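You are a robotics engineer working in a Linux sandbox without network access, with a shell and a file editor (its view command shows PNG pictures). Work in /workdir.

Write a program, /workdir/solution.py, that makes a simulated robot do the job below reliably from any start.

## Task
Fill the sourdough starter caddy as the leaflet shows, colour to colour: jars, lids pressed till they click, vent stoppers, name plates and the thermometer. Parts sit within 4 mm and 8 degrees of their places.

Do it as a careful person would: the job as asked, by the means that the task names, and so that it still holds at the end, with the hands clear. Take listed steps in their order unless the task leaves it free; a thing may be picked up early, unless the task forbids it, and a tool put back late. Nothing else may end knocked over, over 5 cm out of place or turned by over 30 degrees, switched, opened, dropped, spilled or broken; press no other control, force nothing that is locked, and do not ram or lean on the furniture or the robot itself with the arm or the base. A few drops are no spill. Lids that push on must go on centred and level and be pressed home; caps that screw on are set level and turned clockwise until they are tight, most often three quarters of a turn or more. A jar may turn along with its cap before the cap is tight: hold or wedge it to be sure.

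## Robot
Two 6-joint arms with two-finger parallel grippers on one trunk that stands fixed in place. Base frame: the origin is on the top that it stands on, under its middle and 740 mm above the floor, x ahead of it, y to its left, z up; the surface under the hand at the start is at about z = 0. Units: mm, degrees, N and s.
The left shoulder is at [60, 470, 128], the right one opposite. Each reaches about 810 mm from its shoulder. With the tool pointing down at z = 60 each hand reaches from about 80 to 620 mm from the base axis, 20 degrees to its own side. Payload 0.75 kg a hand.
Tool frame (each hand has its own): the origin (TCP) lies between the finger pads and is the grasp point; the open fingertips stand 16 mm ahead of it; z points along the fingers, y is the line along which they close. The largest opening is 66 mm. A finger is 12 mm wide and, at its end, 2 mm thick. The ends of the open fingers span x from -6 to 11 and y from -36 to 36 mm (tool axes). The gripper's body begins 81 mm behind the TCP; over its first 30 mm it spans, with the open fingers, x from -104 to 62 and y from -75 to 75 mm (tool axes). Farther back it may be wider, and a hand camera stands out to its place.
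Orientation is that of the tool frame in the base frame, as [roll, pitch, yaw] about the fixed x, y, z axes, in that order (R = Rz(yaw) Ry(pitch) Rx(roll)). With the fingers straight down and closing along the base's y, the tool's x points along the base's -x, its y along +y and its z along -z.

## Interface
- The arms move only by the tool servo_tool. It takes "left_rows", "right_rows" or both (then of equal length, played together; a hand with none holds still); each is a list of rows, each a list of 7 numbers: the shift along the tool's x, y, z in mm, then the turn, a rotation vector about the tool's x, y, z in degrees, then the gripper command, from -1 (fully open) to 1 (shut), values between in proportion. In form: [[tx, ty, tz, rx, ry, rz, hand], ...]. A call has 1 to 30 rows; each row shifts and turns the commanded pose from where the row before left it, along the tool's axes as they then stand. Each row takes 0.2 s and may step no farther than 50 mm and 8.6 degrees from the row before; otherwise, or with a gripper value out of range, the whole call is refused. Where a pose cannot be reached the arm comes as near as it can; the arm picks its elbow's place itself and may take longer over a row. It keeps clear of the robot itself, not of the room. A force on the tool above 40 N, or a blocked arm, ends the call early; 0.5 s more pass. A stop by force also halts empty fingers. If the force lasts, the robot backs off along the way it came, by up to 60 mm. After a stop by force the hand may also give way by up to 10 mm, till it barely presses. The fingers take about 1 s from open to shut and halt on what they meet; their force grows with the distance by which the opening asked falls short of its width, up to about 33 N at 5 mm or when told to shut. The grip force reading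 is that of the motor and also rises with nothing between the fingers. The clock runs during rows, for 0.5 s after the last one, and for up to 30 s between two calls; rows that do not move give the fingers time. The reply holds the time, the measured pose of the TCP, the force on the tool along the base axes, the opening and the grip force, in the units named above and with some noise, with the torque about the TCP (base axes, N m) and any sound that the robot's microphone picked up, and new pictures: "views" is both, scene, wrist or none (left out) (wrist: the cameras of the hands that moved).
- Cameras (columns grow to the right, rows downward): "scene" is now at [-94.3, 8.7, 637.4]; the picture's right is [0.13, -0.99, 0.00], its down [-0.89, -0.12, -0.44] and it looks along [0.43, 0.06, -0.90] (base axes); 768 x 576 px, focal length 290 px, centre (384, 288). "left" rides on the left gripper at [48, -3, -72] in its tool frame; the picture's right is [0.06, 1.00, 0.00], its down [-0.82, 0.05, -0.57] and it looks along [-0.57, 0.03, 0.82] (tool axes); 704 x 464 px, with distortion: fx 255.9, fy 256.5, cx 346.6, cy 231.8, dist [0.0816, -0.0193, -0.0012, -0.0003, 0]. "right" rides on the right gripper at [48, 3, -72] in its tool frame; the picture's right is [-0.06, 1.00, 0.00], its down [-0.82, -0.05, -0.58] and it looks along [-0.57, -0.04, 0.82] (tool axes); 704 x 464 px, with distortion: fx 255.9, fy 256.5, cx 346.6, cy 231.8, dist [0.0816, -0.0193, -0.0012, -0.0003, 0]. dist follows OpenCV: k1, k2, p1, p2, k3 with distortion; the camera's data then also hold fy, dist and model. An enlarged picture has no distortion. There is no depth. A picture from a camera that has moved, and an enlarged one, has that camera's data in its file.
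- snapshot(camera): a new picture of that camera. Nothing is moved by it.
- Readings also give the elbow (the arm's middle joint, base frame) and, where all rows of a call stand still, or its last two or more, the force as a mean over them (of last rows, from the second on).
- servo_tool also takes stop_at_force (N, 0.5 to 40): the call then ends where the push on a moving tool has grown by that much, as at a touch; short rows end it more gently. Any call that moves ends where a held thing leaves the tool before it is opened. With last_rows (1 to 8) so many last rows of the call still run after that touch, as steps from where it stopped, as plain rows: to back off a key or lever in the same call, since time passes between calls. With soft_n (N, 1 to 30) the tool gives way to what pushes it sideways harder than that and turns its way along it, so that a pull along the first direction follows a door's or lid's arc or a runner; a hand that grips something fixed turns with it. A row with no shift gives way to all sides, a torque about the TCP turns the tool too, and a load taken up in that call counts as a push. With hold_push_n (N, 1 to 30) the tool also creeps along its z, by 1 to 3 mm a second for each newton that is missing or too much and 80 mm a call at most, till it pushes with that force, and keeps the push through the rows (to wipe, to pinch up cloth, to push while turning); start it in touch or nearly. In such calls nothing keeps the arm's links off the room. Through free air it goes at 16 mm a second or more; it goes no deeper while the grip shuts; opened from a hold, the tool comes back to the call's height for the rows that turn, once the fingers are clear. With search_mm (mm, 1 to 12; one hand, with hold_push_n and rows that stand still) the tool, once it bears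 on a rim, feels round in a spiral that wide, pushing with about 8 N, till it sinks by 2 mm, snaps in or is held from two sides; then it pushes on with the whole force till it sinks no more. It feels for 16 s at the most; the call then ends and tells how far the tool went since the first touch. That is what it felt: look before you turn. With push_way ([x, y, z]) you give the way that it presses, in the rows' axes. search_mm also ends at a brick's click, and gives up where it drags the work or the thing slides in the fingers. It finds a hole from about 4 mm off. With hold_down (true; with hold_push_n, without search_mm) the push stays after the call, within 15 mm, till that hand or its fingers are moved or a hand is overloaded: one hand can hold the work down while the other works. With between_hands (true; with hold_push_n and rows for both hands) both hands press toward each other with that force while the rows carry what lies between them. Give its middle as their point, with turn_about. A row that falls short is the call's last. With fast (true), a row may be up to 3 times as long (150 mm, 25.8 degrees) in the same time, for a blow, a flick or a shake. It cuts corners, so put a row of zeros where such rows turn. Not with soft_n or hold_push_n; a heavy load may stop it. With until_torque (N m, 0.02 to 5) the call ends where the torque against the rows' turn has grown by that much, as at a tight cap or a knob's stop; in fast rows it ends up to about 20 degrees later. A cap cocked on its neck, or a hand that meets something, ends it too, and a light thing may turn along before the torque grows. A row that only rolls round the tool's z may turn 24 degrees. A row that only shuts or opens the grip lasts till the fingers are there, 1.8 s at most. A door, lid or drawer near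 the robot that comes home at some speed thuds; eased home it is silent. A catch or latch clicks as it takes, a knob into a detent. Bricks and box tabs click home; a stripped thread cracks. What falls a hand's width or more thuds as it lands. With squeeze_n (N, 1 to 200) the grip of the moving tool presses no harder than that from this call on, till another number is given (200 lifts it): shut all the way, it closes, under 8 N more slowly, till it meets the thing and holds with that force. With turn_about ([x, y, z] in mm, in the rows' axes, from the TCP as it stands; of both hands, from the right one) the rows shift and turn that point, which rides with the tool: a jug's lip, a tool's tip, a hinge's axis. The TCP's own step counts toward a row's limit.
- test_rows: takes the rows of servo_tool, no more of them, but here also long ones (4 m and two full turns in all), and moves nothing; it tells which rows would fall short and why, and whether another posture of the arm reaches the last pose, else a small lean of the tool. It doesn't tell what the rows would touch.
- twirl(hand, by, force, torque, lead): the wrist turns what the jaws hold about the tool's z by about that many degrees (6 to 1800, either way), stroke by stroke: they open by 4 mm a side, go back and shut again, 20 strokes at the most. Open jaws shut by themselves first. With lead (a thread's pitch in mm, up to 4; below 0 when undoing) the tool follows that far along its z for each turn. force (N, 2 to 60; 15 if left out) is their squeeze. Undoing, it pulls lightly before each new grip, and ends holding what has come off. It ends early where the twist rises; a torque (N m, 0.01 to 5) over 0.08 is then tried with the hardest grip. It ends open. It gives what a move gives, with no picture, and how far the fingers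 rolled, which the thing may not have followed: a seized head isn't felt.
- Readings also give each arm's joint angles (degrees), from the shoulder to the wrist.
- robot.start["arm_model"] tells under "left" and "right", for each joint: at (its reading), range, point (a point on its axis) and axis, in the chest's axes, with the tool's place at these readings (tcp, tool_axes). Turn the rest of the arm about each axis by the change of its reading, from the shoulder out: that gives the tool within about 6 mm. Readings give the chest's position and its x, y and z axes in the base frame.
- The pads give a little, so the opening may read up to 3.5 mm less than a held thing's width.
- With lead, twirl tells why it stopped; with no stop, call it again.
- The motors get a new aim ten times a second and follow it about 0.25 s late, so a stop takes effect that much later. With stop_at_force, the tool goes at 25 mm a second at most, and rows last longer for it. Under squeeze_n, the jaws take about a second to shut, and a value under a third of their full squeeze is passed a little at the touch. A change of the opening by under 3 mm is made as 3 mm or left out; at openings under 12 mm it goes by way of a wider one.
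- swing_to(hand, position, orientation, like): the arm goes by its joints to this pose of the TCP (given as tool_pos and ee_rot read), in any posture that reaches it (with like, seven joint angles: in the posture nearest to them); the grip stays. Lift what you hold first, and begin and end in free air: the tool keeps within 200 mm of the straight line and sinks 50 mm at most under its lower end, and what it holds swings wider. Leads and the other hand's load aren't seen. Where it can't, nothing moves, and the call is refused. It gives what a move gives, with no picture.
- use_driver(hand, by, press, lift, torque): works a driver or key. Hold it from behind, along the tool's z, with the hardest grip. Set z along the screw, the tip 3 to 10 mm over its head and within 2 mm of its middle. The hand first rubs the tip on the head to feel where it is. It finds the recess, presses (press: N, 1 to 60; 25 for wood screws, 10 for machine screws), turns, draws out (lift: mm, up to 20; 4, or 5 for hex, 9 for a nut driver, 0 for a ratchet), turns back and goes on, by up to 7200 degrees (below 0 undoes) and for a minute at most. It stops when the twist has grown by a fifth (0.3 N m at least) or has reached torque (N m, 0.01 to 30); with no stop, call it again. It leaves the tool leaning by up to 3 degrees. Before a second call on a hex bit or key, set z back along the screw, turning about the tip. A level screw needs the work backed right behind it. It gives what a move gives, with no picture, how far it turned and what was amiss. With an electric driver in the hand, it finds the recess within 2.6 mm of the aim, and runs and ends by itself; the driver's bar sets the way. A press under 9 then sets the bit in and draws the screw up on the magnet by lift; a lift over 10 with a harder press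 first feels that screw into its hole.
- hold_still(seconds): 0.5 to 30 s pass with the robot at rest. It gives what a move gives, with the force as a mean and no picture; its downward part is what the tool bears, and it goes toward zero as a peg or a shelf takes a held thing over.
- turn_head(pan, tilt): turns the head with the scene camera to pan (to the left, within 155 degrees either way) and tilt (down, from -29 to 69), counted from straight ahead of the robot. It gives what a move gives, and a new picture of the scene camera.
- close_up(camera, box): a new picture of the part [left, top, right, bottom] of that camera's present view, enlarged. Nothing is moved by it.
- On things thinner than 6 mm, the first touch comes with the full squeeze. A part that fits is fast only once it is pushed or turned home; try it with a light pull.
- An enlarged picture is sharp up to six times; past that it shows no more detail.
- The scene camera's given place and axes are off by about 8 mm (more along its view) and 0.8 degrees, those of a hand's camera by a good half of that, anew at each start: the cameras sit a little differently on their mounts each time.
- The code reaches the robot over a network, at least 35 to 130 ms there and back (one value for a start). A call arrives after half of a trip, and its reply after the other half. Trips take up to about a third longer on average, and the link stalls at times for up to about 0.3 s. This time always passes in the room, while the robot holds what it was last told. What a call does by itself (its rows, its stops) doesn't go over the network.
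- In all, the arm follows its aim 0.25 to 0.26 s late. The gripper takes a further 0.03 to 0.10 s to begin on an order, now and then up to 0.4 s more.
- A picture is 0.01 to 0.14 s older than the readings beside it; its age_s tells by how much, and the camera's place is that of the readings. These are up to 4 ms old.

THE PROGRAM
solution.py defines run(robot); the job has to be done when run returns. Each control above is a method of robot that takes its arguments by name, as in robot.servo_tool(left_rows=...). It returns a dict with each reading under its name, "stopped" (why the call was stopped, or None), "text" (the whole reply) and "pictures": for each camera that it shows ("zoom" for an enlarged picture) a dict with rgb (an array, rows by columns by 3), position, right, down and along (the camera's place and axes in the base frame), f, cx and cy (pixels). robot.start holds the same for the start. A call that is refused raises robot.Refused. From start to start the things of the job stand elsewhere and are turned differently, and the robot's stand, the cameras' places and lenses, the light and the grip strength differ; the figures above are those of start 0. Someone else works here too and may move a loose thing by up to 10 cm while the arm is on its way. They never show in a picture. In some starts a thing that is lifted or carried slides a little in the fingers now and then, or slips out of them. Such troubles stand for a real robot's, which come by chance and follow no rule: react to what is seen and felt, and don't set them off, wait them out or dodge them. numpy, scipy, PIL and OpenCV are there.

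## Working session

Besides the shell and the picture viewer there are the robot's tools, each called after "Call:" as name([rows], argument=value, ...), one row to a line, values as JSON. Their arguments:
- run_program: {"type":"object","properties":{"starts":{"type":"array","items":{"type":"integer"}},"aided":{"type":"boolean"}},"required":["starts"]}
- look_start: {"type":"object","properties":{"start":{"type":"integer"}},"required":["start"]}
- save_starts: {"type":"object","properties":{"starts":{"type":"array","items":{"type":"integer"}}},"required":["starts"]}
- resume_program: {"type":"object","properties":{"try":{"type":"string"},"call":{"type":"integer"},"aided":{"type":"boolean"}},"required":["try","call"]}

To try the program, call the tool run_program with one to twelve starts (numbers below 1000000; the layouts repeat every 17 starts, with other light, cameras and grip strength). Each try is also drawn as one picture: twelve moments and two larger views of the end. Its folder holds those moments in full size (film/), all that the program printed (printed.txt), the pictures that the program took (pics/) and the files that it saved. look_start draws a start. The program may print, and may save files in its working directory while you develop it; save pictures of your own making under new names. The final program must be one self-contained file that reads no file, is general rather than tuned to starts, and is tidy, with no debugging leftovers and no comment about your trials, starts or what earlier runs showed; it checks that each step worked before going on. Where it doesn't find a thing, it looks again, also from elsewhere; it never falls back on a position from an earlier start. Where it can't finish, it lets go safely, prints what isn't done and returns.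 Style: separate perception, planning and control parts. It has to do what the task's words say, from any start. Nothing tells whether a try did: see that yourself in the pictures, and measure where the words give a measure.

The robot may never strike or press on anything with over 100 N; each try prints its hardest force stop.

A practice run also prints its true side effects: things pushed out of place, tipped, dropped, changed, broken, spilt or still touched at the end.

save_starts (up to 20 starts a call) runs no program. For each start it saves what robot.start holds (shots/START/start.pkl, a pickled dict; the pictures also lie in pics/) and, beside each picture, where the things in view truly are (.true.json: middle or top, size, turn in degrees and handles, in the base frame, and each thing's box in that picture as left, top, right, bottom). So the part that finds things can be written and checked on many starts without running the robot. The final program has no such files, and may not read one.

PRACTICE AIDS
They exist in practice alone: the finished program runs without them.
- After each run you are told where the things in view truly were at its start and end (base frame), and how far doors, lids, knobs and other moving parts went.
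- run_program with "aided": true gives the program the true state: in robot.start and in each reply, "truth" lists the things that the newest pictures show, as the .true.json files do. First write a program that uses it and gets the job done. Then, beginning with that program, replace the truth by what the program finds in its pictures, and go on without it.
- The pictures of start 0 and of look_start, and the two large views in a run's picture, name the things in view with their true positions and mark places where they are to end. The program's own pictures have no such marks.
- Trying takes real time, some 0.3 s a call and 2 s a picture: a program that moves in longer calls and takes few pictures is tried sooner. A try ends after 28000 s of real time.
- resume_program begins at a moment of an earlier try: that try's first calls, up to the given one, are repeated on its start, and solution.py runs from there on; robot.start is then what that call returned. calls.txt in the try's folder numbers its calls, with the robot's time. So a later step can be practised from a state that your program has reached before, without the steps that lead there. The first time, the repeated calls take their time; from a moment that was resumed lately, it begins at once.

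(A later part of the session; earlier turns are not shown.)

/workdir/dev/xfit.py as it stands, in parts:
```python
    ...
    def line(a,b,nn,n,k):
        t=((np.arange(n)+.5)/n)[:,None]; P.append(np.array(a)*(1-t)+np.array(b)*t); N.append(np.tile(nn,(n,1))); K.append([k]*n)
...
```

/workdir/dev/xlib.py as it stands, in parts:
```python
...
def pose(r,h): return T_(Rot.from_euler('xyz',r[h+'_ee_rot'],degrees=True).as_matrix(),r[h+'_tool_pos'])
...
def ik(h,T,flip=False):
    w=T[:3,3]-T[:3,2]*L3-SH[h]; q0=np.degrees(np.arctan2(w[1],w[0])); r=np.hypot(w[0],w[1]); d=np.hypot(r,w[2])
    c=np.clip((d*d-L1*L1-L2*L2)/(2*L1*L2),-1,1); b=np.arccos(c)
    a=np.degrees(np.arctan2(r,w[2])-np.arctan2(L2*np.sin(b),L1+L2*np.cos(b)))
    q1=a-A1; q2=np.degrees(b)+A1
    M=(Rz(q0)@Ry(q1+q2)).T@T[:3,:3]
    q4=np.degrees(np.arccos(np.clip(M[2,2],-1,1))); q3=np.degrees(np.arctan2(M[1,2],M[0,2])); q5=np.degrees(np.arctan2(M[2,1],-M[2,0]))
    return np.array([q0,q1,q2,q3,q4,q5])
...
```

Call:
run_program(starts=[59,47,48,49,50], aided=true)

```text
start 59: the program ran to its end; ended at 131 s after 125 calls; force stops 0; side effects: none; picture: runs/008_start59/film.png
truly, at the start (base frame, mm): starter caddy middle [287.0, -6.0, 32.0], turned -88.0 degrees; rye starter jar middle [492.0, 257.0, 39.0], turned -86.0 degrees; vent stopper middle [180.0, -57.0, 13.0], turned -122.0 degrees; rye name plate middle [180.0, 255.0, 28.0], turned -90.0 degrees; wheat starter jar middle [414.0, 88.0, 39.0], turned 0.0 degrees; vent stopper middle [475.0, -253.0, 13.0], turned -126.0 degrees; wheat name plate middle [235.0, 355.0, 28.0], turned -90.0 degrees; spelt starter jar middle [1.0, 224.0, 39.0], turned 52.0 degrees; vent stopper middle [470.0, -216.0, 13.0],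 turned 7.0 degrees; spelt name plate middle [180.0, 355.0, 28.0], turned -90.0 degrees; barley starter jar middle [432.0, 494.0, 26.0], turned -179.0 degrees; vent stopper middle [283.0, -524.0, 13.0], turned 40.0 degrees; barley name plate middle [235.0, 255.0, 28.0], turned -90.0 degrees; dial thermometer middle [466.0, -336.0, 15.0], turned 15.0 degrees; red jar lid middle [360.0, -486.0, 16.0], turned -26.0 degrees; yellow jar lid middle [69.0, -97.0, 9.0], turned -147.0 degrees
truly, at the end (base frame, mm): starter caddy middle [287.0, -6.0, 32.0], turned -88.0 degrees; rye starter jar middle [492.0, 257.0, 39.0], turned -86.0 degrees; vent stopper middle [180.0, -57.0, 13.0], turned -122.0 degrees; rye name plate middle [180.0, 255.0, 28.0], turned -90.0 degrees; wheat starter jar middle [414.0, 88.0, 39.0], turned 0.0 degrees; vent stopper middle [475.0, -253.0, 13.0], turned -126.0 degrees; wheat name plate middle [235.0, 355.0, 28.0], turned -90.0 degrees; spelt starter jar middle [1.0, 224.0, 39.0], turned 52.0 degrees; vent stopper middle [470.0, -216.0, 13.0], turned 7.0 degrees; spelt name plate middle [180.0, 355.0, 28.0], turned -90.0 degrees; barley starter jar middle [432.0, 494.0, 26.0], turned -179.0 degrees; vent stopper middle [283.0, -524.0, 13.0], turned 40.0 degrees; barley name plate middle [235.0, 255.0, 28.0], turned -90.0 degrees; dial thermometer middle [466.0, -336.0, 15.0], turned 15.0 degrees; red jar lid middle [360.0, -486.0, 16.0], turned -26.0 degrees; yellow jar lid middle [69.0, -97.0, 9.0], turned -147.0 degrees

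start 47: the program ran to its end; ended at 130 s after 125 calls; force stops 0; side effects: none; picture: runs/008_start47/film.png
truly, at the start (base frame, mm): starter caddy middle [323.0, -118.0, 32.0], turned -90.0 degrees; rye starter jar middle [430.0, 392.0, 44.0], turned -163.0 degrees; vent stopper middle [221.0, -290.0, 13.0], turned 45.0 degrees; rye name plate middle [209.0, 163.0, 28.0], turned -84.0 degrees; wheat starter jar middle [407.0, 224.0, 49.0], turned -158.0 degrees; vent stopper middle [174.0, -160.0, 13.0], turned 159.0 degrees; wheat name plate middle [252.0, 269.0, 28.0], turned -84.0 degrees; spelt starter jar middle [315.0, 350.0, 49.0], turned -172.0 degrees; vent stopper middle [406.0, -325.0, 23.0], turned -177.0 degrees; spelt name plate middle [198.0, 262.0, 28.0], turned -84.0 degrees; barley starter jar middle [498.0, -36.0, 39.0], turned -134.0 degrees; vent stopper middle [218.0, -371.0, 23.0], turned -175.0 degrees; barley name plate middle [264.0, 169.0, 28.0], turned -84.0 degrees; dial thermometer middle [310.0, -321.0, 15.0], turned -75.0 degrees; red jar lid middle [378.0, -568.0, 19.0], turned 126.0 degrees; yellow jar lid middle [553.0, -328.0, 9.0], turned 124.0 degrees
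truly, at the end (base frame, mm): starter caddy middle [323.0, -118.0, 32.0], turned -90.0 degrees; rye starter jar middle [430.0, 392.0, 44.0], turned -163.0 degrees; vent stopper middle [221.0, -290.0, 13.0], turned 45.0 degrees; rye name plate middle [209.0, 163.0, 28.0], turned -84.0 degrees; wheat starter jar middle [407.0, 224.0, 49.0], turned -158.0 degrees; vent stopper middle [174.0, -160.0, 13.0], turned 159.0 degrees; wheat name plate middle [252.0, 269.0, 28.0], turned -84.0 degrees; spelt starter jar middle [315.0, 350.0, 49.0], turned -172.0 degrees; vent stopper middle [406.0, -325.0, 23.0], turned -177.0 degrees; spelt name plate middle [198.0, 262.0, 28.0], turned -84.0 degrees; barley starter jar middle [498.0, -36.0, 39.0], turned -134.0 degrees; vent stopper middle [218.0, -371.0, 23.0], turned -175.0 degrees; barley name plate middle [264.0, 169.0, 28.0], turned -84.0 degrees; dial thermometer middle [310.0, -321.0, 15.0], turned -75.0 degrees; red jar lid middle [378.0, -568.0, 19.0], turned 126.0 degrees; yellow jar lid middle [553.0, -328.0, 9.0], turned 124.0 degrees

start 48: the program ran to its end; ended at 128 s after 125 calls; force stops 0; side effects: none; picture: runs/008_start48/film.png
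truly, at the start (base frame, mm): starter caddy middle [238.0, 33.0, 32.0], turned -147.0 degrees; rye starter jar middle [121.0, 241.0, 39.0], turned -118.0 degrees; vent stopper middle [178.0, -363.0, 13.0], turned 126.0 degrees; rye name plate middle [239.0, 337.0, 28.0], turned -96.0 degrees; wheat starter jar middle [328.0, 497.0, 49.0], turned 95.0 degrees; vent stopper middle [309.0, -488.0, 13.0], turned -98.0 degrees; wheat name plate middle [304.0, 430.0, 28.0], turned -96.0 degrees; spelt starter jar middle [496.0, 390.0, 49.0], turned 9.0 degrees; vent stopper middle [403.0, -300.0, 23.0], turned -174.0 degrees; spelt name plate middle [250.0, 436.0, 28.0], turned -96.0 degrees; barley starter jar middle [527.0, 50.0, 39.0], turned -6.0 degrees; vent stopper middle [492.0, -240.0, 23.0], turned -49.0 degrees; barley name plate middle [294.0, 331.0, 28.0], turned -96.0 degrees; dial thermometer middle [374.0, -356.0, 20.0], turned 123.0 degrees; red jar lid middle [473.0, -31.0, 9.0], turned -22.0 degrees; yellow jar lid middle [137.0, -199.0, 9.0], turned 137.0 degrees
truly, at the end (base frame, mm): starter caddy middle [264.0, 79.0, 32.0], turned -147.0 degrees; rye starter jar middle [121.0, 241.0, 39.0], turned -118.0 degrees; vent stopper middle [178.0, -363.0, 13.0], turned 126.0 degrees; rye name plate middle [239.0, 337.0, 28.0], turned -96.0 degrees; wheat starter jar middle [328.0, 497.0, 49.0], turned 95.0 degrees; vent stopper middle [309.0, -488.0, 13.0], turned -98.0 degrees; wheat name plate middle [304.0, 430.0, 28.0], turned -96.0 degrees; spelt starter jar middle [496.0, 390.0, 49.0], turned 9.0 degrees; vent stopper middle [403.0, -300.0, 23.0], turned -174.0 degrees; spelt name plate middle [250.0, 436.0, 28.0], turned -96.0 degrees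; barley starter jar middle [527.0, 50.0, 39.0], turned -6.0 degrees; vent stopper middle [492.0, -240.0, 23.0], turned -49.0 degrees; barley name plate middle [294.0, 331.0, 28.0], turned -96.0 degrees; dial thermometer middle [374.0, -356.0, 20.0], turned 123.0 degrees; red jar lid middle [473.0, -31.0, 9.0], turned -22.0 degrees; yellow jar lid middle [137.0, -199.0, 9.0], turned 137.0 degrees

start 49: the program ran to its end; ended at 123 s after 125 calls; force stops 0; side effects: none; picture: runs/008_start49/film.png
truly, at the start (base frame, mm): starter caddy middle [263.0, -7.0, 32.0], turned -83.0 degrees; rye starter jar middle [338.0, 453.0, 49.0], turned 25.0 degrees; vent stopper middle [494.0, -347.0, 13.0], turned 155.0 degrees; rye name plate middle [240.0, 271.0, 28.0], turned -87.0 degrees; wheat starter jar middle [104.0, 308.0, 39.0], turned 66.0 degrees; vent stopper middle [392.0, -42.0, 13.0], turned -41.0 degrees; wheat name plate middle [289.0, 374.0, 28.0], turned -87.0 degrees; spelt starter jar middle [499.0, 390.0, 49.0], turned 136.0 degrees; vent stopper middle [386.0, -485.0, 13.0], turned 78.0 degrees; spelt name plate middle [234.0, 370.0, 28.0], turned -87.0 degrees; barley starter jar middle [111.0, 170.0, 39.0], turned -21.0 degrees; vent stopper middle [467.0, -278.0, 13.0], turned 49.0 degrees; barley name plate middle [295.0, 274.0, 28.0], turned -87.0 degrees; dial thermometer middle [281.0, -299.0, 20.0], turned 5.0 degrees; red jar lid middle [313.0, -550.0, 9.0], turned -74.0 degrees; yellow jar lid middle [163.0, -295.0, 19.0], turned -63.0 degrees
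truly, at the end (base frame, mm): starter caddy middle [263.0, -7.0, 32.0], turned -83.0 degrees; rye starter jar middle [338.0, 453.0, 49.0], turned 25.0 degrees; vent stopper middle [494.0, -347.0, 13.0], turned 155.0 degrees; rye name plate middle [240.0, 271.0, 28.0], turned -87.0 degrees; wheat starter jar middle [104.0, 308.0, 39.0], turned 66.0 degrees; vent stopper middle [392.0, -42.0, 13.0], turned -41.0 degrees; wheat name plate middle [289.0, 374.0, 28.0], turned -87.0 degrees; spelt starter jar middle [499.0, 390.0, 49.0], turned 136.0 degrees; vent stopper middle [386.0, -485.0, 13.0], turned 78.0 degrees; spelt name plate middle [234.0, 370.0, 28.0], turned -87.0 degrees; barley starter jar middle [111.0, 170.0, 39.0], turned -21.0 degrees; vent stopper middle [467.0, -278.0, 13.0], turned 49.0 degrees; barley name plate middle [295.0, 274.0, 28.0], turned -87.0 degrees; dial thermometer middle [281.0, -299.0, 20.0], turned 5.0 degrees; red jar lid middle [313.0, -550.0, 9.0], turned -74.0 degrees; yellow jar lid middle [163.0, -295.0, 19.0], turned -63.0 degrees

start 50: the program ran to its end; ended at 125 s after 125 calls; force stops 0; side effects: none; picture: runs/008_start50/film.png
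truly, at the start (base frame, mm): starter caddy middle [326.0, 18.0, 32.0], turned -91.0 degrees; rye starter jar middle [516.0, 267.0, 42.0], turned 149.0 degrees; vent stopper middle [399.0, -336.0, 23.0], turned -33.0 degrees; rye name plate middle [204.0, 384.0, 28.0], turned -101.0 degrees; wheat starter jar middle [497.0, 578.0, 26.0], turned -12.0 degrees; vent stopper middle [252.0, -283.0, 23.0], turned -46.0 degrees; wheat name plate middle [277.0, 472.0, 28.0], turned -101.0 degrees; spelt starter jar middle [455.0, 412.0, 49.0], turned 143.0 degrees; vent stopper middle [438.0, -393.0, 23.0], turned 71.0 degrees; spelt name plate middle [222.0, 482.0, 28.0], turned -101.0 degrees; barley starter jar middle [454.0, 118.0, 39.0], turned -81.0 degrees; vent stopper middle [547.0, -228.0, 23.0], turned -123.0 degrees; barley name plate middle [258.0, 374.0, 28.0], turned -101.0 degrees; dial thermometer middle [224.0, -327.0, 15.0], turned 71.0 degrees; red jar lid middle [474.0, -12.0, 9.0], turned -175.0 degrees; yellow jar lid middle [89.0, -139.0, 9.0], turned 132.0 degrees
truly, at the end (base frame, mm): starter caddy middle [326.0, 18.0, 32.0], turned -91.0 degrees; rye starter jar middle [516.0, 267.0, 42.0], turned 149.0 degrees; vent stopper middle [399.0, -336.0, 23.0], turned -33.0 degrees; rye name plate middle [204.0, 384.0, 28.0], turned -101.0 degrees; wheat starter jar middle [497.0, 578.0, 26.0], turned -12.0 degrees; vent stopper middle [252.0, -283.0, 23.0], turned -46.0 degrees; wheat name plate middle [277.0, 472.0, 28.0], turned -101.0 degrees; spelt starter jar middle [455.0, 412.0, 49.0], turned 143.0 degrees; vent stopper middle [438.0, -393.0, 23.0], turned 71.0 degrees; spelt name plate middle [222.0, 482.0, 28.0], turned -101.0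 degrees; barley starter jar middle [454.0, 118.0, 39.0], turned -81.0 degrees; vent stopper middle [547.0, -228.0, 23.0], turned -123.0 degrees; barley name plate middle [258.0, 374.0, 28.0], turned -101.0 degrees; dial thermometer middle [224.0, -327.0, 15.0], turned 71.0 degrees; red jar lid middle [474.0, -12.0, 9.0], turned -175.0 degrees; yellow jar lid middle [89.0, -139.0, 9.0], turned 132.0 degrees
```

```bash
cd /workdir
cd dev && python3 -c "
from xlib import *
import cv2
h='left'
im=np.full((900,1500,3),255,np.uint8)
for run,col in (('59',(255,0,0)),('47',(0,0,255)),('49',(0,140,0))):
    L=pickle.load(open('../runs/008_start%s/log.pkl'%run,'rb'))
    E=np.array([ik(h,pose(r,h))-ik(h,c[h]) for n,kw,r,c,dt in L[24:] if 'clock' in r])
    for j in range(6):
        y0=75+150*j; sc=35 if j==1 else 60
        cv2.line(im,(0,y0),(1500,y0),(0,0,0)); 
        for k in (-1,-.5,.5,1): cv2.line(im,(0,int(y0-k*sc)),(1500,int(y0-k*sc)),(210,210,210))
        P=np.c_[np.arange(len(E))*14+20,y0-E[:,j]*sc].astype(np.int32)
        cv2.polylines(im,[P],False,col,1,cv2.LINE_AA)
        for p in P: cv2.circle(im,tuple(map(int,p)),2,col,-1)
    if run=='59':
        for n,kw,r,c,dt in L[68:75]+L[119:]: print(pose(r,h)[:3,3]-c[h][:3,3],ik(h,pose(r,h))-ik(h,c[h]),r['left_contact_force'])
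for k in (0,8,24,40,43,50): 
    for o in (0,51): cv2.line(im,((k+o)*14+20,0),((k+o)*14+20,900),(150,150,150))
cv2.imwrite('../v/a.png',im)
"
```

```text
[-0.5  0.2 -3.1] [ 0.01  0.26  0.28 -0.09 -0.14  0.03] [1.0, -0.5, -1.6]
[ 0.1 -0.2 -2.9] [ 0.04  0.26  0.25 -0.1  -0.3   0.06] [0.4, 0.1, -2.5]
[ 0.17 -1.13 -1.52] [-0.05  0.16  0.1  -0.08 -0.36  0.03] [0.7, -0.8, -0.6]
[ 0.26 -0.67 -3.46] [-0.02  0.42  0.15 -0.04 -0.29  0.12] [2.4, -1.9, -1.0]
[-0.33 -0.53 -3.42] [ 0.05  0.47  0.1  -0.26 -0.06  0.26] [0.7, 0.5, -2.6]
[-0.3 -0.7 -4.3] [-0.01  0.52  0.2  -0.19 -0.21  0.02] [0.6, -0.1, -3.6]
[ 0.05 -1.88 -4.31] [-0.07  0.53  0.19 -0.22 -0.51 -0.  ] [1.0, -1.6, -1.6]
[-0.2 -2.5  3.7] [-0.16  3.75 -8.14  0.03  4.19  0.05] [-0.8, 1.9, 1.3]
[ 1.7 -1.8  2. ] [ -0.09   5.39 -11.06   0.43   5.73   0.07] [1.8, 0.3, 1.4]
[  0.59  -2.55 -16.14] [-0.1   4.97 -6.54  0.06  3.33 -0.01] [-1.2, 1.4, -3.9]
[ 2.21 -0.82 -7.61] [ 0.08  4.53 -7.37  0.21  3.95  0.3 ] [4.3, -3.7, 0.4]
[  0.99  -2.05 -13.44] [-0.1   3.2  -3.58  0.24  1.66 -0.06] [6.0, -10.9, 2.1]
[-0.1 -2.  -3.4] [-0.19  3.06 -5.33  0.23  2.81 -0.12] [2.1, -5.0, 1.4]
[-0.07 -2.37 -9.87] [-0.16  3.99 -5.87  0.1   3.07 -0.2 ] [3.7, -7.0, 0.3]
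```

View /workdir/v/a.png

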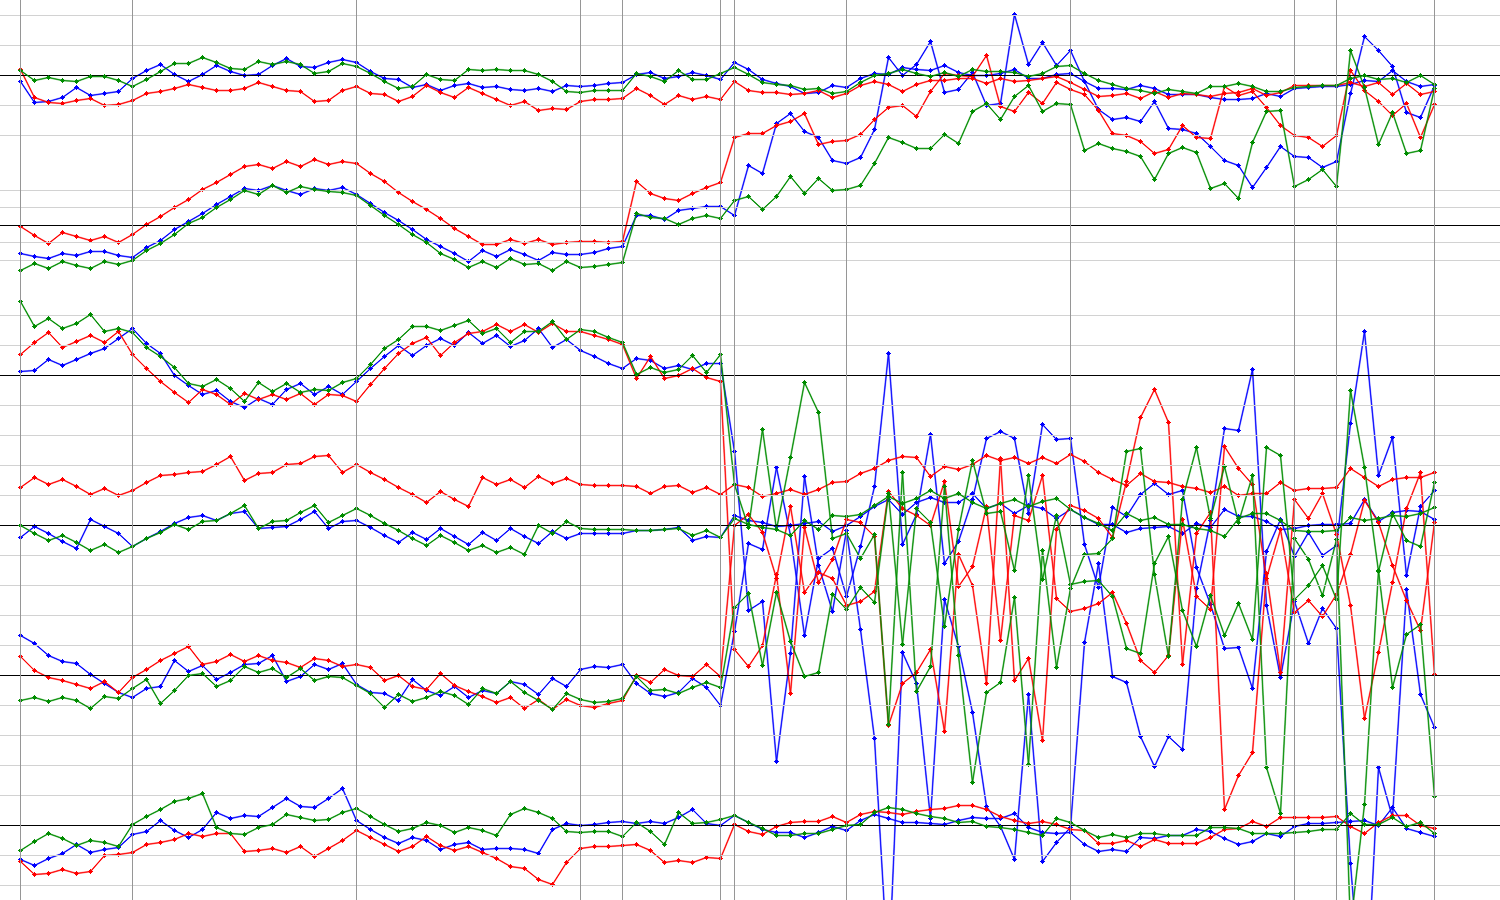

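```bash
cd /workdir && ls && cat dev/xlib.py && ls runs
```

```text
dev
mont.py
pics
runs
shots
solution.py
start0
v
import numpy as np, time, pickle
from scipy.spatial.transform import Rotation as Rot
np.set_printoptions(precision=2, suppress=True, linewidth=200)
def T_(R,p):
    T=np.eye(4); T[:3,:3]=R; T[:3,3]=p; return T
def rv(v): return Rot.from_rotvec(np.radians(v)).as_matrix()
def logd(R): return np.degrees(Rot.from_matrix(R).as_rotvec())
DOWN=np.diag([-1.,1,-1])
def down(p,yaw=0,tilt=0,roll=0):
    return T_(rv([0,0,yaw])@rv([0,-tilt,0])@rv([roll,0,0])@DOWN,p)
def pose(r,h): return T_(Rot.from_euler('xyz',r[h+'_ee_rot'],degrees=True).as_matrix(),r[h+'_tool_pos'])
class Bot:
    def __init__(s,robot):
        s.robot=robot; s.r=robot.start; s.log=[]; s.n=0
        s.cmd={h:pose(s.r,h) for h in ('left','right')}; s.g={'left':-1.,'right':-1.}
        s.log.append(('start',{},s.strip(s.r),{h:c.copy() for h,c in s.cmd.items()},0))
    def strip(s,r):
        q=dict(r); q['pictures']={c:{k:v for k,v in p.items() if k!='rgb'} for c,p in r.get('pictures',{}).items()}
        return q
    def call(s,name,**kw):
        t=time.time()
        r=getattr(s.robot,name)(**kw); s.n+=1
        if 'left_tool_pos' in r: s.r=r
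        s.dt=time.time()-t
        s.log.append((name,kw,s.strip(r),{h:c.copy() for h,c in s.cmd.items()},s.dt))
        return r
    def save(s): pickle.dump(s.log,open('log.pkl','wb'))
    def rows(s,h,T,step=25,ang=8):
        A=s.cmd[h]; d=T[:3,3]-A[:3,3]; w=logd(A[:3,:3].T@T[:3,:3])
        n=max(1,int(np.ceil(max(np.linalg.norm(d)/step,np.linalg.norm(w)/ang))))
        R=A[:3,:3]; out=[]
        for i in range(n):
            out.append([*(R.T@d/n),*(w/n),s.g[h]]); R=R@rv(w/n)
        return [[float(x) for x in o] for o in out]
    def move(s,h,T,step=25,ang=8,still=0,**kw):
        rows=s.rows(h,T,step,ang)+[[0,0,0,0,0,0,s.g[h]]]*still; s.cmd[h]=T.copy()
        while len(rows)>30:
            s.call('servo_tool',**{h+'_rows':rows[:30]}); rows=rows[30:]
        return s.call('servo_tool',**{h+'_rows':rows},**kw)
    def shift(s,h,d,**kw):
        T=s.cmd[h].copy(); T[:3,3]+=d; return s.move(h,T,**kw)
    def grip(s,h,g,**kw):
        s.g[h]=g; return s.call('servo_tool',**{h+'_rows':[[0,0,0,0,0,0,g]]},**kw)
    def rep(s,h,tag=''):
        M=pose(s.r,h); C=s.cmd[h]; r=s.r
        print(s.n,tag,'t%.1f'%r['clock'],'pos',M[:3,3],'err',M[:3,3]-C[:3,3],logd(M[:3,:3]@C[:3,:3].T).round(1),'F',r[h+'_contact_force'],'w',r[h+'_width'],r['stopped'] or '','rt%.2f'%s.dt)

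# ---- kinematics: q = [waist (about +z), shoulder, elbow, forearm roll, wrist pitch, wrist roll], degrees
L1=np.hypot(300,59.55); A1=np.degrees(np.arctan2(59.55,300)); L2=300.; L3=199.7
SH={'left':np.array([60,470,128.]),'right':np.array([60,-470,128.])}
def Rz(a): return rv([0,0,a])
def Ry(a): return rv([0,a,0])
def fk(h,q,full=False):
    R0=Rz(q[0]); R1=R0@Ry(q[1]+A1); e=SH[h]+R1[:,2]*L1
    R2=R0@Ry(q[1]+q[2]); w=e+R2[:,2]*L2
    R3=R2@Rz(q[3]); R4=R3@Ry(q[4]); R5=R4@Rz(q[5])
    T=T_(R5,w+R5[:,2]*L3)
    if full: return T,[SH[h],SH[h],e,w,w,w],[R0[:,2],R0[:,1],R0[:,1],R2[:,2],R3[:,1],R4[:,2]]
    return T
def ik(h,T,flip=False):
    w=T[:3,3]-T[:3,2]*L3-SH[h]; q0=np.degrees(np.arctan2(w[1],w[0])); r=np.hypot(w[0],w[1]); d=np.hypot(r,w[2])
    c=np.clip((d*d-L1*L1-L2*L2)/(2*L1*L2),-1,1); b=np.arccos(c)
    a=np.degrees(np.arctan2(r,w[2])-np.arctan2(L2*np.sin(b),L1+L2*np.cos(b)))
    q1=a-A1; q2=np.degrees(b)+A1
    M=(Rz(q0)@Ry(q1+q2)).T@T[:3,:3]
    q4=np.degrees(np.arccos(np.clip(M[2,2],-1,1))); q3=np.degrees(np.arctan2(M[1,2],M[0,2])); q5=np.degrees(np.arctan2(M[2,1],-M[2,0]))
    return np.array([q0,q1,q2,q3,q4,q5])
def qread(r,h):
    q=np.array(r[h+'_joint angles'])[[0,1,3,4,5,6]]
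    return q*(np.array([-1,1,1,-1,1,-1]) if h=='left' else 1)
def jac(h,q):
    T,P,A=fk(h,q,True)
    return np.array([np.r_[np.cross(a,T[:3,3]-p),a] for p,a in zip(P,A)]).T
def pproj(p, X):
    d=np.array(X,float)-p['position']
    z=d@p['along']
    return np.array([p['cx']+p['f']*(d@p['right'])/z, p['cy']+p['f']*(d@p['down'])/z])
def camT(p):
    R=np.array([p['right'],p['down'],p['along']]).T; u,_,v=np.linalg.svd(R); return T_(u@v,p['position'])
def zoom(b,cam,c,w):
    a=0.75 if cam=='scene' else 464/704
    return b.call('close_up',camera=cam, box=[int(c[0]-w/2),int(c[1]-w*a/2),int(c[0]+w/2),int(c[1]+w*a/2)])
def quiet():
    import sys
    sys.stdout=open('log.txt','w',buffering=1)
002_start11
003_start11
004_start8
005_start15
005_start25
005_start42
005_start8
006_start12
007_start34
007_start35
007_start36
007_start37
007_start38
007_start39
007_start40
007_start41
007_start43
007_start44
007_start45
007_start46
008_start47
008_start48
008_start49
008_start50
008_start59
```

```bash
cd /workdir && cat dev/xvis.py dev/xfit.py dev/a3.py && cat mont.py && cat solution.py
```

```text
import numpy as np, cv2, json, glob, sys
sys.path.insert(0,'/workdir')
from mont import mont
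from xlib import *
class Pic:
    def __init__(s,f):
        s.file=f; j=json.load(open(f[:-4]+'.json')); s.j=j; s.bgr=cv2.imread(f)
        R=np.array([j['right'],j['down'],j['along']]).T; u,_,v=np.linalg.svd(R)
        s.T=T_(u@v,j['position']); s.f=np.array([j['f'],j.get('fy',j['f'])]); s.c=np.array([j['cx'],j['cy']]); s.dist=np.array(j.get('dist',[0]*5),float)
    def proj(s,X,T=None):
        T=s.T if T is None else T
        P=(np.asarray(X,float)-T[:3,3])@T[:3,:3]; x=P[...,0]/P[...,2]; y=P[...,1]/P[...,2]
        k1,k2,p1,p2,k3=s.dist; r2=np.minimum(x*x+y*y,3.5); g=1+k1*r2+k2*r2*r2+k3*r2**3
        return np.stack([x*g+2*p1*x*y+p2*(r2+2*x*x),y*g+p1*(r2+2*y*y)+2*p2*x*y],-1)*s.f+s.c
    def ray(s,uv,T=None):
        T=s.T if T is None else T
        K=np.array([[s.f[0],0,s.c[0]],[0,s.f[1],s.c[1]],[0,0,1]])
        n=cv2.undistortPoints(np.array(uv,float).reshape(-1,1,2),K,s.dist).reshape(-1,2)
        return np.c_[n,np.ones(len(n))]@T[:3,:3].T
    def onz(s,uv,z,T=None):
        T=s.T if T is None else T
        d=s.ray(uv,T); return T[:3,3]+d*((z-T[2,3])/d[:,2:])
def circ(c,r,n=48):
    a=np.arange(n+1)*2*np.pi/n; return np.array(c)+np.c_[r*np.cos(a),r*np.sin(a),0*a]
def rect(c,a,b,n=10):
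    P=np.array([[-a,-b,0],[a,-b,0],[a,b,0],[-a,b,0],[-a,-b,0]])+np.array(c)
    return np.vstack([np.linspace(P[i],P[i+1],n) for i in range(4)])
def tr(T,X): return np.asarray(X)@T[:3,:3].T+T[:3,3]
def draw(im,uv,col=(0,255,255),k=1):
    cv2.polylines(im,[np.round(np.clip((uv+0.5)*k-0.5,-3000,3000)*16).astype(np.int32)],False,col,1,cv2.LINE_AA,4)
from xvis import *
from scipy.optimize import least_squares
from scipy.ndimage import gaussian_filter1d
G0=dict(pitch=80,ry=8,rz=36,ro=31,ri=27,riz=34,sy=-50,sz=29,si=3.4,so=6.4,sl=27,slo=30.5,ty=52,tz=64,tr=7,L=162.5,W=66.5,bz=19.5)
def caddy_edges(g,cam):
    P=[];N=[];Tn=[];K=[]   # N points to the bright side
    def ring(c,r,sg,n,k):
        a=np.arange(n)*2*np.pi/n; u=np.c_[np.cos(a),np.sin(a),0*a]
        P.append(np.array(c)+r*u); N.append(sg*u); K.append([k]*n)
    def line(a,b,nn,n,k):
        t=((np.arange(n)+.5)/n)[:,None]; P.append(np.array(a)*(1-t)+np.array(b)*t); N.append(np.tile(nn,(n,1))); K.append([k]*n)
    for i in range(4):
        x=(i-1.5)*g['pitch']
        ring([x,g['ry'],g['rz']],g['ro'],-1,32,0); ring([x,g['ry'],g['riz']],g['ri'],1,32,0)
        for s in (1,-1):
            for w,sg in ((g['si'],1),(g['so'],-1)):
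                line([x-25,g['sy']+s*w,g['sz']],[x+25,g['sy']+s*w,g['sz']],[0,s*sg,0],6,1)
            line([x+s*g['slo'],g['sy']-5,g['sz']],[x+s*g['slo'],g['sy']+5,g['sz']],[-s,0,0],3,1)
            line([x+s*g['sl'],g['sy']-2,g['sz']],[x+s*g['sl'],g['sy']+2,g['sz']],[s,0,0],2,1)
    ring([0,g['ty'],g['tz']],g['tr'],-1,12,3)
    L,W=g['L'],g['W']
    for s in (1,-1):
        z=0.5 if cam[1]*s>67 else g['bz']; line([-158,s*W,z],[158,s*W,z],[0,s,0],30,4 if z==0.5 else 2)
        z=0.5 if cam[0]*s>163 else g['bz']; line([s*L,-62,z],[s*L,62,z],[s,0,0],14,4 if z==0.5 else 2)
    P=np.vstack(P);N=np.vstack(N).astype(float); return P,N,np.cross([0,0,1],N),np.concatenate(K)
def samp(im,uv): 
    sh=uv.shape[:-1]; m=uv.reshape(-1,sh[-1],2).astype(np.float32)
    return cv2.remap(im,m,None,cv2.INTER_LINEAR,borderMode=cv2.BORDER_CONSTANT).reshape(sh+im.shape[2:])
def normals(p,T,P,N,Tn):
    uv=p.proj(P,T); t=p.proj(P+0.1*Tn,T)-uv; n=np.c_[t[:,1],-t[:,0]]; n/=np.linalg.norm(n,axis=1)[:,None]+1e-12
    n*=np.sign(((p.proj(P+0.1*N,T)-uv)*n).sum(1))[:,None]; return uv,n
def prep(p,mask=None):
    im=p.bgr.astype(np.float32); p.F=cv2.GaussianBlur((im[...,0]+im[...,1])/2,(0,0),0.6)
    p.ok=np.ones(im.shape[:2],np.float32) if mask is None else mask.astype(np.float32)
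    p.ok[:3]=0;p.ok[-3:]=0;p.ok[:,:3]=0;p.ok[:,-3:]=0
def find(p,T,E,rng):
    P,N,Tn,K=E; uv,n=normals(p,T,P,N,Tn); s=np.arange(-rng-1,rng+1.1,0.5)
    Q=uv[:,None]+s[None,:,None]*n[:,None]; ok=samp(p.ok,Q)>0.99
    d=(samp(p.F,Q+0.5*n[:,None])-samp(p.F,Q-0.5*n[:,None]))*ok
    pk=(d[:,1:-1]>=d[:,:-2])&(d[:,1:-1]>d[:,2:])&ok[:,:-2]&ok[:,2:]
    sc=np.minimum(d[:,1:-1],15+0.2*d[:,1:-1])*pk*np.exp(-0.5*(s[1:-1]/rng)**2); j=sc.argmax(1)+1; i=np.arange(len(j))
    a,b,c=d[i,j-1],d[i,j],d[i,j+1]; off=s[j]+0.5*np.clip(0.5*(a-c)/(a-2*b+c-1e-6),-1,1)
    good=(sc.max(1)>4)&(((P-T[:3,3])@T[:3,2])>30)
    return uv+off[:,None]*n,n,good
def fit(p,T,g=G0,rngs=(10,6,4,3,2,2)):
    E=caddy_edges(g,T[:3,3]); P=E[0]
    for rng in rngs:
        m,n,good=find(p,T,E,rng); wk=np.where(E[3]==4,0.05,1)*good
        for it in range(4):
            r=((p.proj(P,T)-m)*n).sum(1)
            J=np.array([(((p.proj(P,T@T_(rv(e[:3]),e[3:]))-m)*n).sum(1)-r)/1e-3 for e in np.eye(6)*1e-3]).T
            w=wk/(1+(r/(rng/3))**2)**2
            H=J.T@(J*w[:,None])+np.eye(6)*0.02; x=-np.linalg.solve(H,J.T@(w*r)); T=T@T_(rv(x[:3]),x[3:])
    return T,w.sum(),H
def coarse(p,T,pivot,k=4):
    P,N,Tn,K=caddy_edges(G0,T[:3,3])
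    F=np.log(p.F+10); ridge=np.clip(cv2.GaussianBlur(F,(0,0),2.5)-cv2.GaussianBlur(F,(0,0),8),-.2,.2)*p.ok
    im=p.bgr.astype(np.float32); wood=cv2.GaussianBlur((((im[...,2]-im[...,1])/(im[...,2]+im[...,1]+10))>0.06).astype(np.float32),(0,0),8)
    ridge*=np.minimum(wood*3,1)
    P=P[K<2][::2]; P=P[((P-T[:3,3])@T[:3,2])>40]
    a=np.arange(-7.5,7.6,1.25); W=np.array(np.meshgrid(a,a,a)).reshape(3,-1).T
    R=Rot.from_rotvec(np.radians(W)).as_matrix(); out=[]
    for dz in (-7,0,7):
        X=np.einsum('kji,nj->kni',R,P-[0,0,dz]-pivot)+pivot
        sc=samp(ridge,p.proj(X,T)).sum(1)
        for i in np.argsort(-sc)[:k]: out.append(T_(R[i],pivot-R[i]@pivot+[0,0,dz])@T)
    return out
def joint(ps,Ts,g,free):
    obs=[find(p,T,caddy_edges(g,T[:3,3]),2.5 if p.f[0]<400 else 4) for p,T in zip(ps,Ts)]; nf=len(free)
    def unpack(x): return {**g,**dict(zip(free,x[:nf]))},[T@T_(rv(y[:3]),y[3:]) for T,y in zip(Ts,x[nf:].reshape(-1,6))]
    def res(x):
        gg,TT=unpack(x); r=[]
        for p,T,T0,(m,n,good) in zip(ps,TT,Ts,obs):
            E=caddy_edges(gg,T0[:3,3]); r.append((((p.proj(E[0],T)-m)*n).sum(1))[good&(E[3]!=4)])
        return np.concatenate(r)
    s=least_squares(res,np.r_[[g[k] for k in free],np.zeros(6*len(ps))],loss='cauchy',f_scale=0.5,max_nfev=12)
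    print('med',np.median(abs(s.fun)),len(s.fun)); return unpack(s.x)
from xfit import *
out=pickle.load(open('poses.pkl','rb'))
def model(h,r,x,mode):
    q=r['q']; dq=np.r_[x[6:11],0]*(mode>=1)
    T,P,A=fk(h,q,True)
    if mode>=2:
        dq[1]+=x[11]*(np.hypot(*(P[3]-P[0])[:2])-450)/200; dq[4]+=x[12]*np.cross(T[:3,2],[0,0,-1])@A[4]
        dq[2]+=x[16]*(q[2]-80)/50
    B=T_(np.eye(3),x[13:16])
    return B@fk(h,q+dq)@T_(rv(x[3:6]),x[:3])
for (run,h),rec in out.items():
    rec=[r for r in rec if r['n']>130]
    print(run[-7:],h,len(rec))
    for mode in (0,1,2):
        def res(x,raw=False):
            o=[]
            for r in rec:
                E=r['C']@r['T']@np.linalg.inv(r['X']); M=model(h,r,x,mode)
                if raw: o.append(np.r_[E[:3,3]-M[:3,3],logd(E[:3,:3]@M[:3,:3].T)])
                else:
                    D=np.linalg.inv(r['C']@r['T'])@M@r['X']; S=np.linalg.inv(r['H'])*1.0+np.diag([.05**2]*3+[.2**2]*3)
                    o.append(np.linalg.solve(np.linalg.cholesky(S),np.r_[logd(D[:3,:3]),D[:3,3]]))
            return np.array(o) if raw else np.r_[np.concatenate(o),x[:6]/20,x[6:13]/1.5,x[13:16]/(10 if mode==0 else 0.7),x[16]]
        s=least_squares(res,np.zeros(17),loss='soft_l1'); e=res(s.x,True)
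        print('  ',mode,'tool',s.x[:6].round(1),'dq',s.x[6:11],'sag',s.x[[11,12,16]],'B',s.x[13:16].round(1),'rms',1.48*np.median(abs(e),0),'%.0f'%s.cost)
#!/usr/bin/env python3
"""mont.py out cols scale files..."""
import sys, cv2, numpy as np, os
def mont(out, cols, scale, files, label=True):
    ims=[]
    for f in files:
        im=cv2.imread(f) if isinstance(f,str) else f
        if im is None: continue
        if scale!=1: im=cv2.resize(im,None,fx=scale,fy=scale,interpolation=cv2.INTER_AREA)
        if label and isinstance(f,str):
            cv2.putText(im,os.path.basename(f)[:-4],(3,14),0,0.5,(0,0,0),3); cv2.putText(im,os.path.basename(f)[:-4],(3,14),0,0.5,(0,255,255),1)
        ims.append(im)
    h=max(i.shape[0] for i in ims); w=max(i.shape[1] for i in ims)
    rows=(len(ims)+cols-1)//cols
    M=np.zeros((rows*h,cols*w,3),np.uint8)
    for k,i in enumerate(ims):
        M[k//cols*h:k//cols*h+i.shape[0],k%cols*w:k%cols*w+i.shape[1]]=i
    cv2.imwrite(out,M)
if __name__=='__main__':
    mont(sys.argv[1],int(sys.argv[2]),float(sys.argv[3]),sys.argv[4:])
import sys; sys.path.insert(0,'/workdir/dev')
from xlib import *
def run(robot):
    quiet(); t0=time.time()
    b=Bot(robot); st=robot.start
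    park={'left':down([300,430,320]),'right':down([300,-430,320])}
    for h in park: b.move(h,park[h],step=40)
    p=b.call('turn_head',pan=0,tilt=60)['pictures']['scene']
    c=np.array([pproj(p,[x,y,0]) for x,y in ((780,0),(-60,0),(200,740),(200,-740))])
    top=int(c[0,1]); bot=int(c[1,1]); print(c)
    for y in range(top,bot,192):
        for x in (0,256,512): b.call('close_up',camera='scene',box=[x,y,x+256,y+192])
    for h in park:
        b.move(h,down([300,np.sign(park[h][1,3])*200,200]),step=40)
        for g in (-1,0,0.8):
            b.grip(h,g,views='wrist')
            if g<0.5: zoom(b,h,(346,215),260)
        b.move(h,park[h],step=40)
    h='left'
    for P in ([300,200,180],[350,-10,150]):
        b.move(h,down(P,-50),step=40,still=2); q0=ik(h,b.cmd[h]); print('tri',b.n)
        for a in list(np.arange(.25,2.1,.25))+list(np.arange(1.75,-2.1,-.25))+list(np.arange(-1.75,2.1,.25)):
            b.move(h,fk(h,q0+a*np.array([.5,1,-.8,.5,.5,.5])))
        print('hold',b.n)
        for i in range(3): b.call('hold_still',seconds=1)
        print('dither',b.n)
        for a in (0,0,.2,.4,.2,0,-.2):
            rows=[]
            for k in (2,-1.6,1.2,-.9,.6,-.3,0):
                T=fk(h,q0+a+k*np.array([.3,1,-.6,.3,.3,.3])); rows+=b.rows(h,T,40); b.cmd[h]=T
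            b.call('servo_tool',left_rows=rows)
    b.save(); print(t0,time.time()-t0)
```

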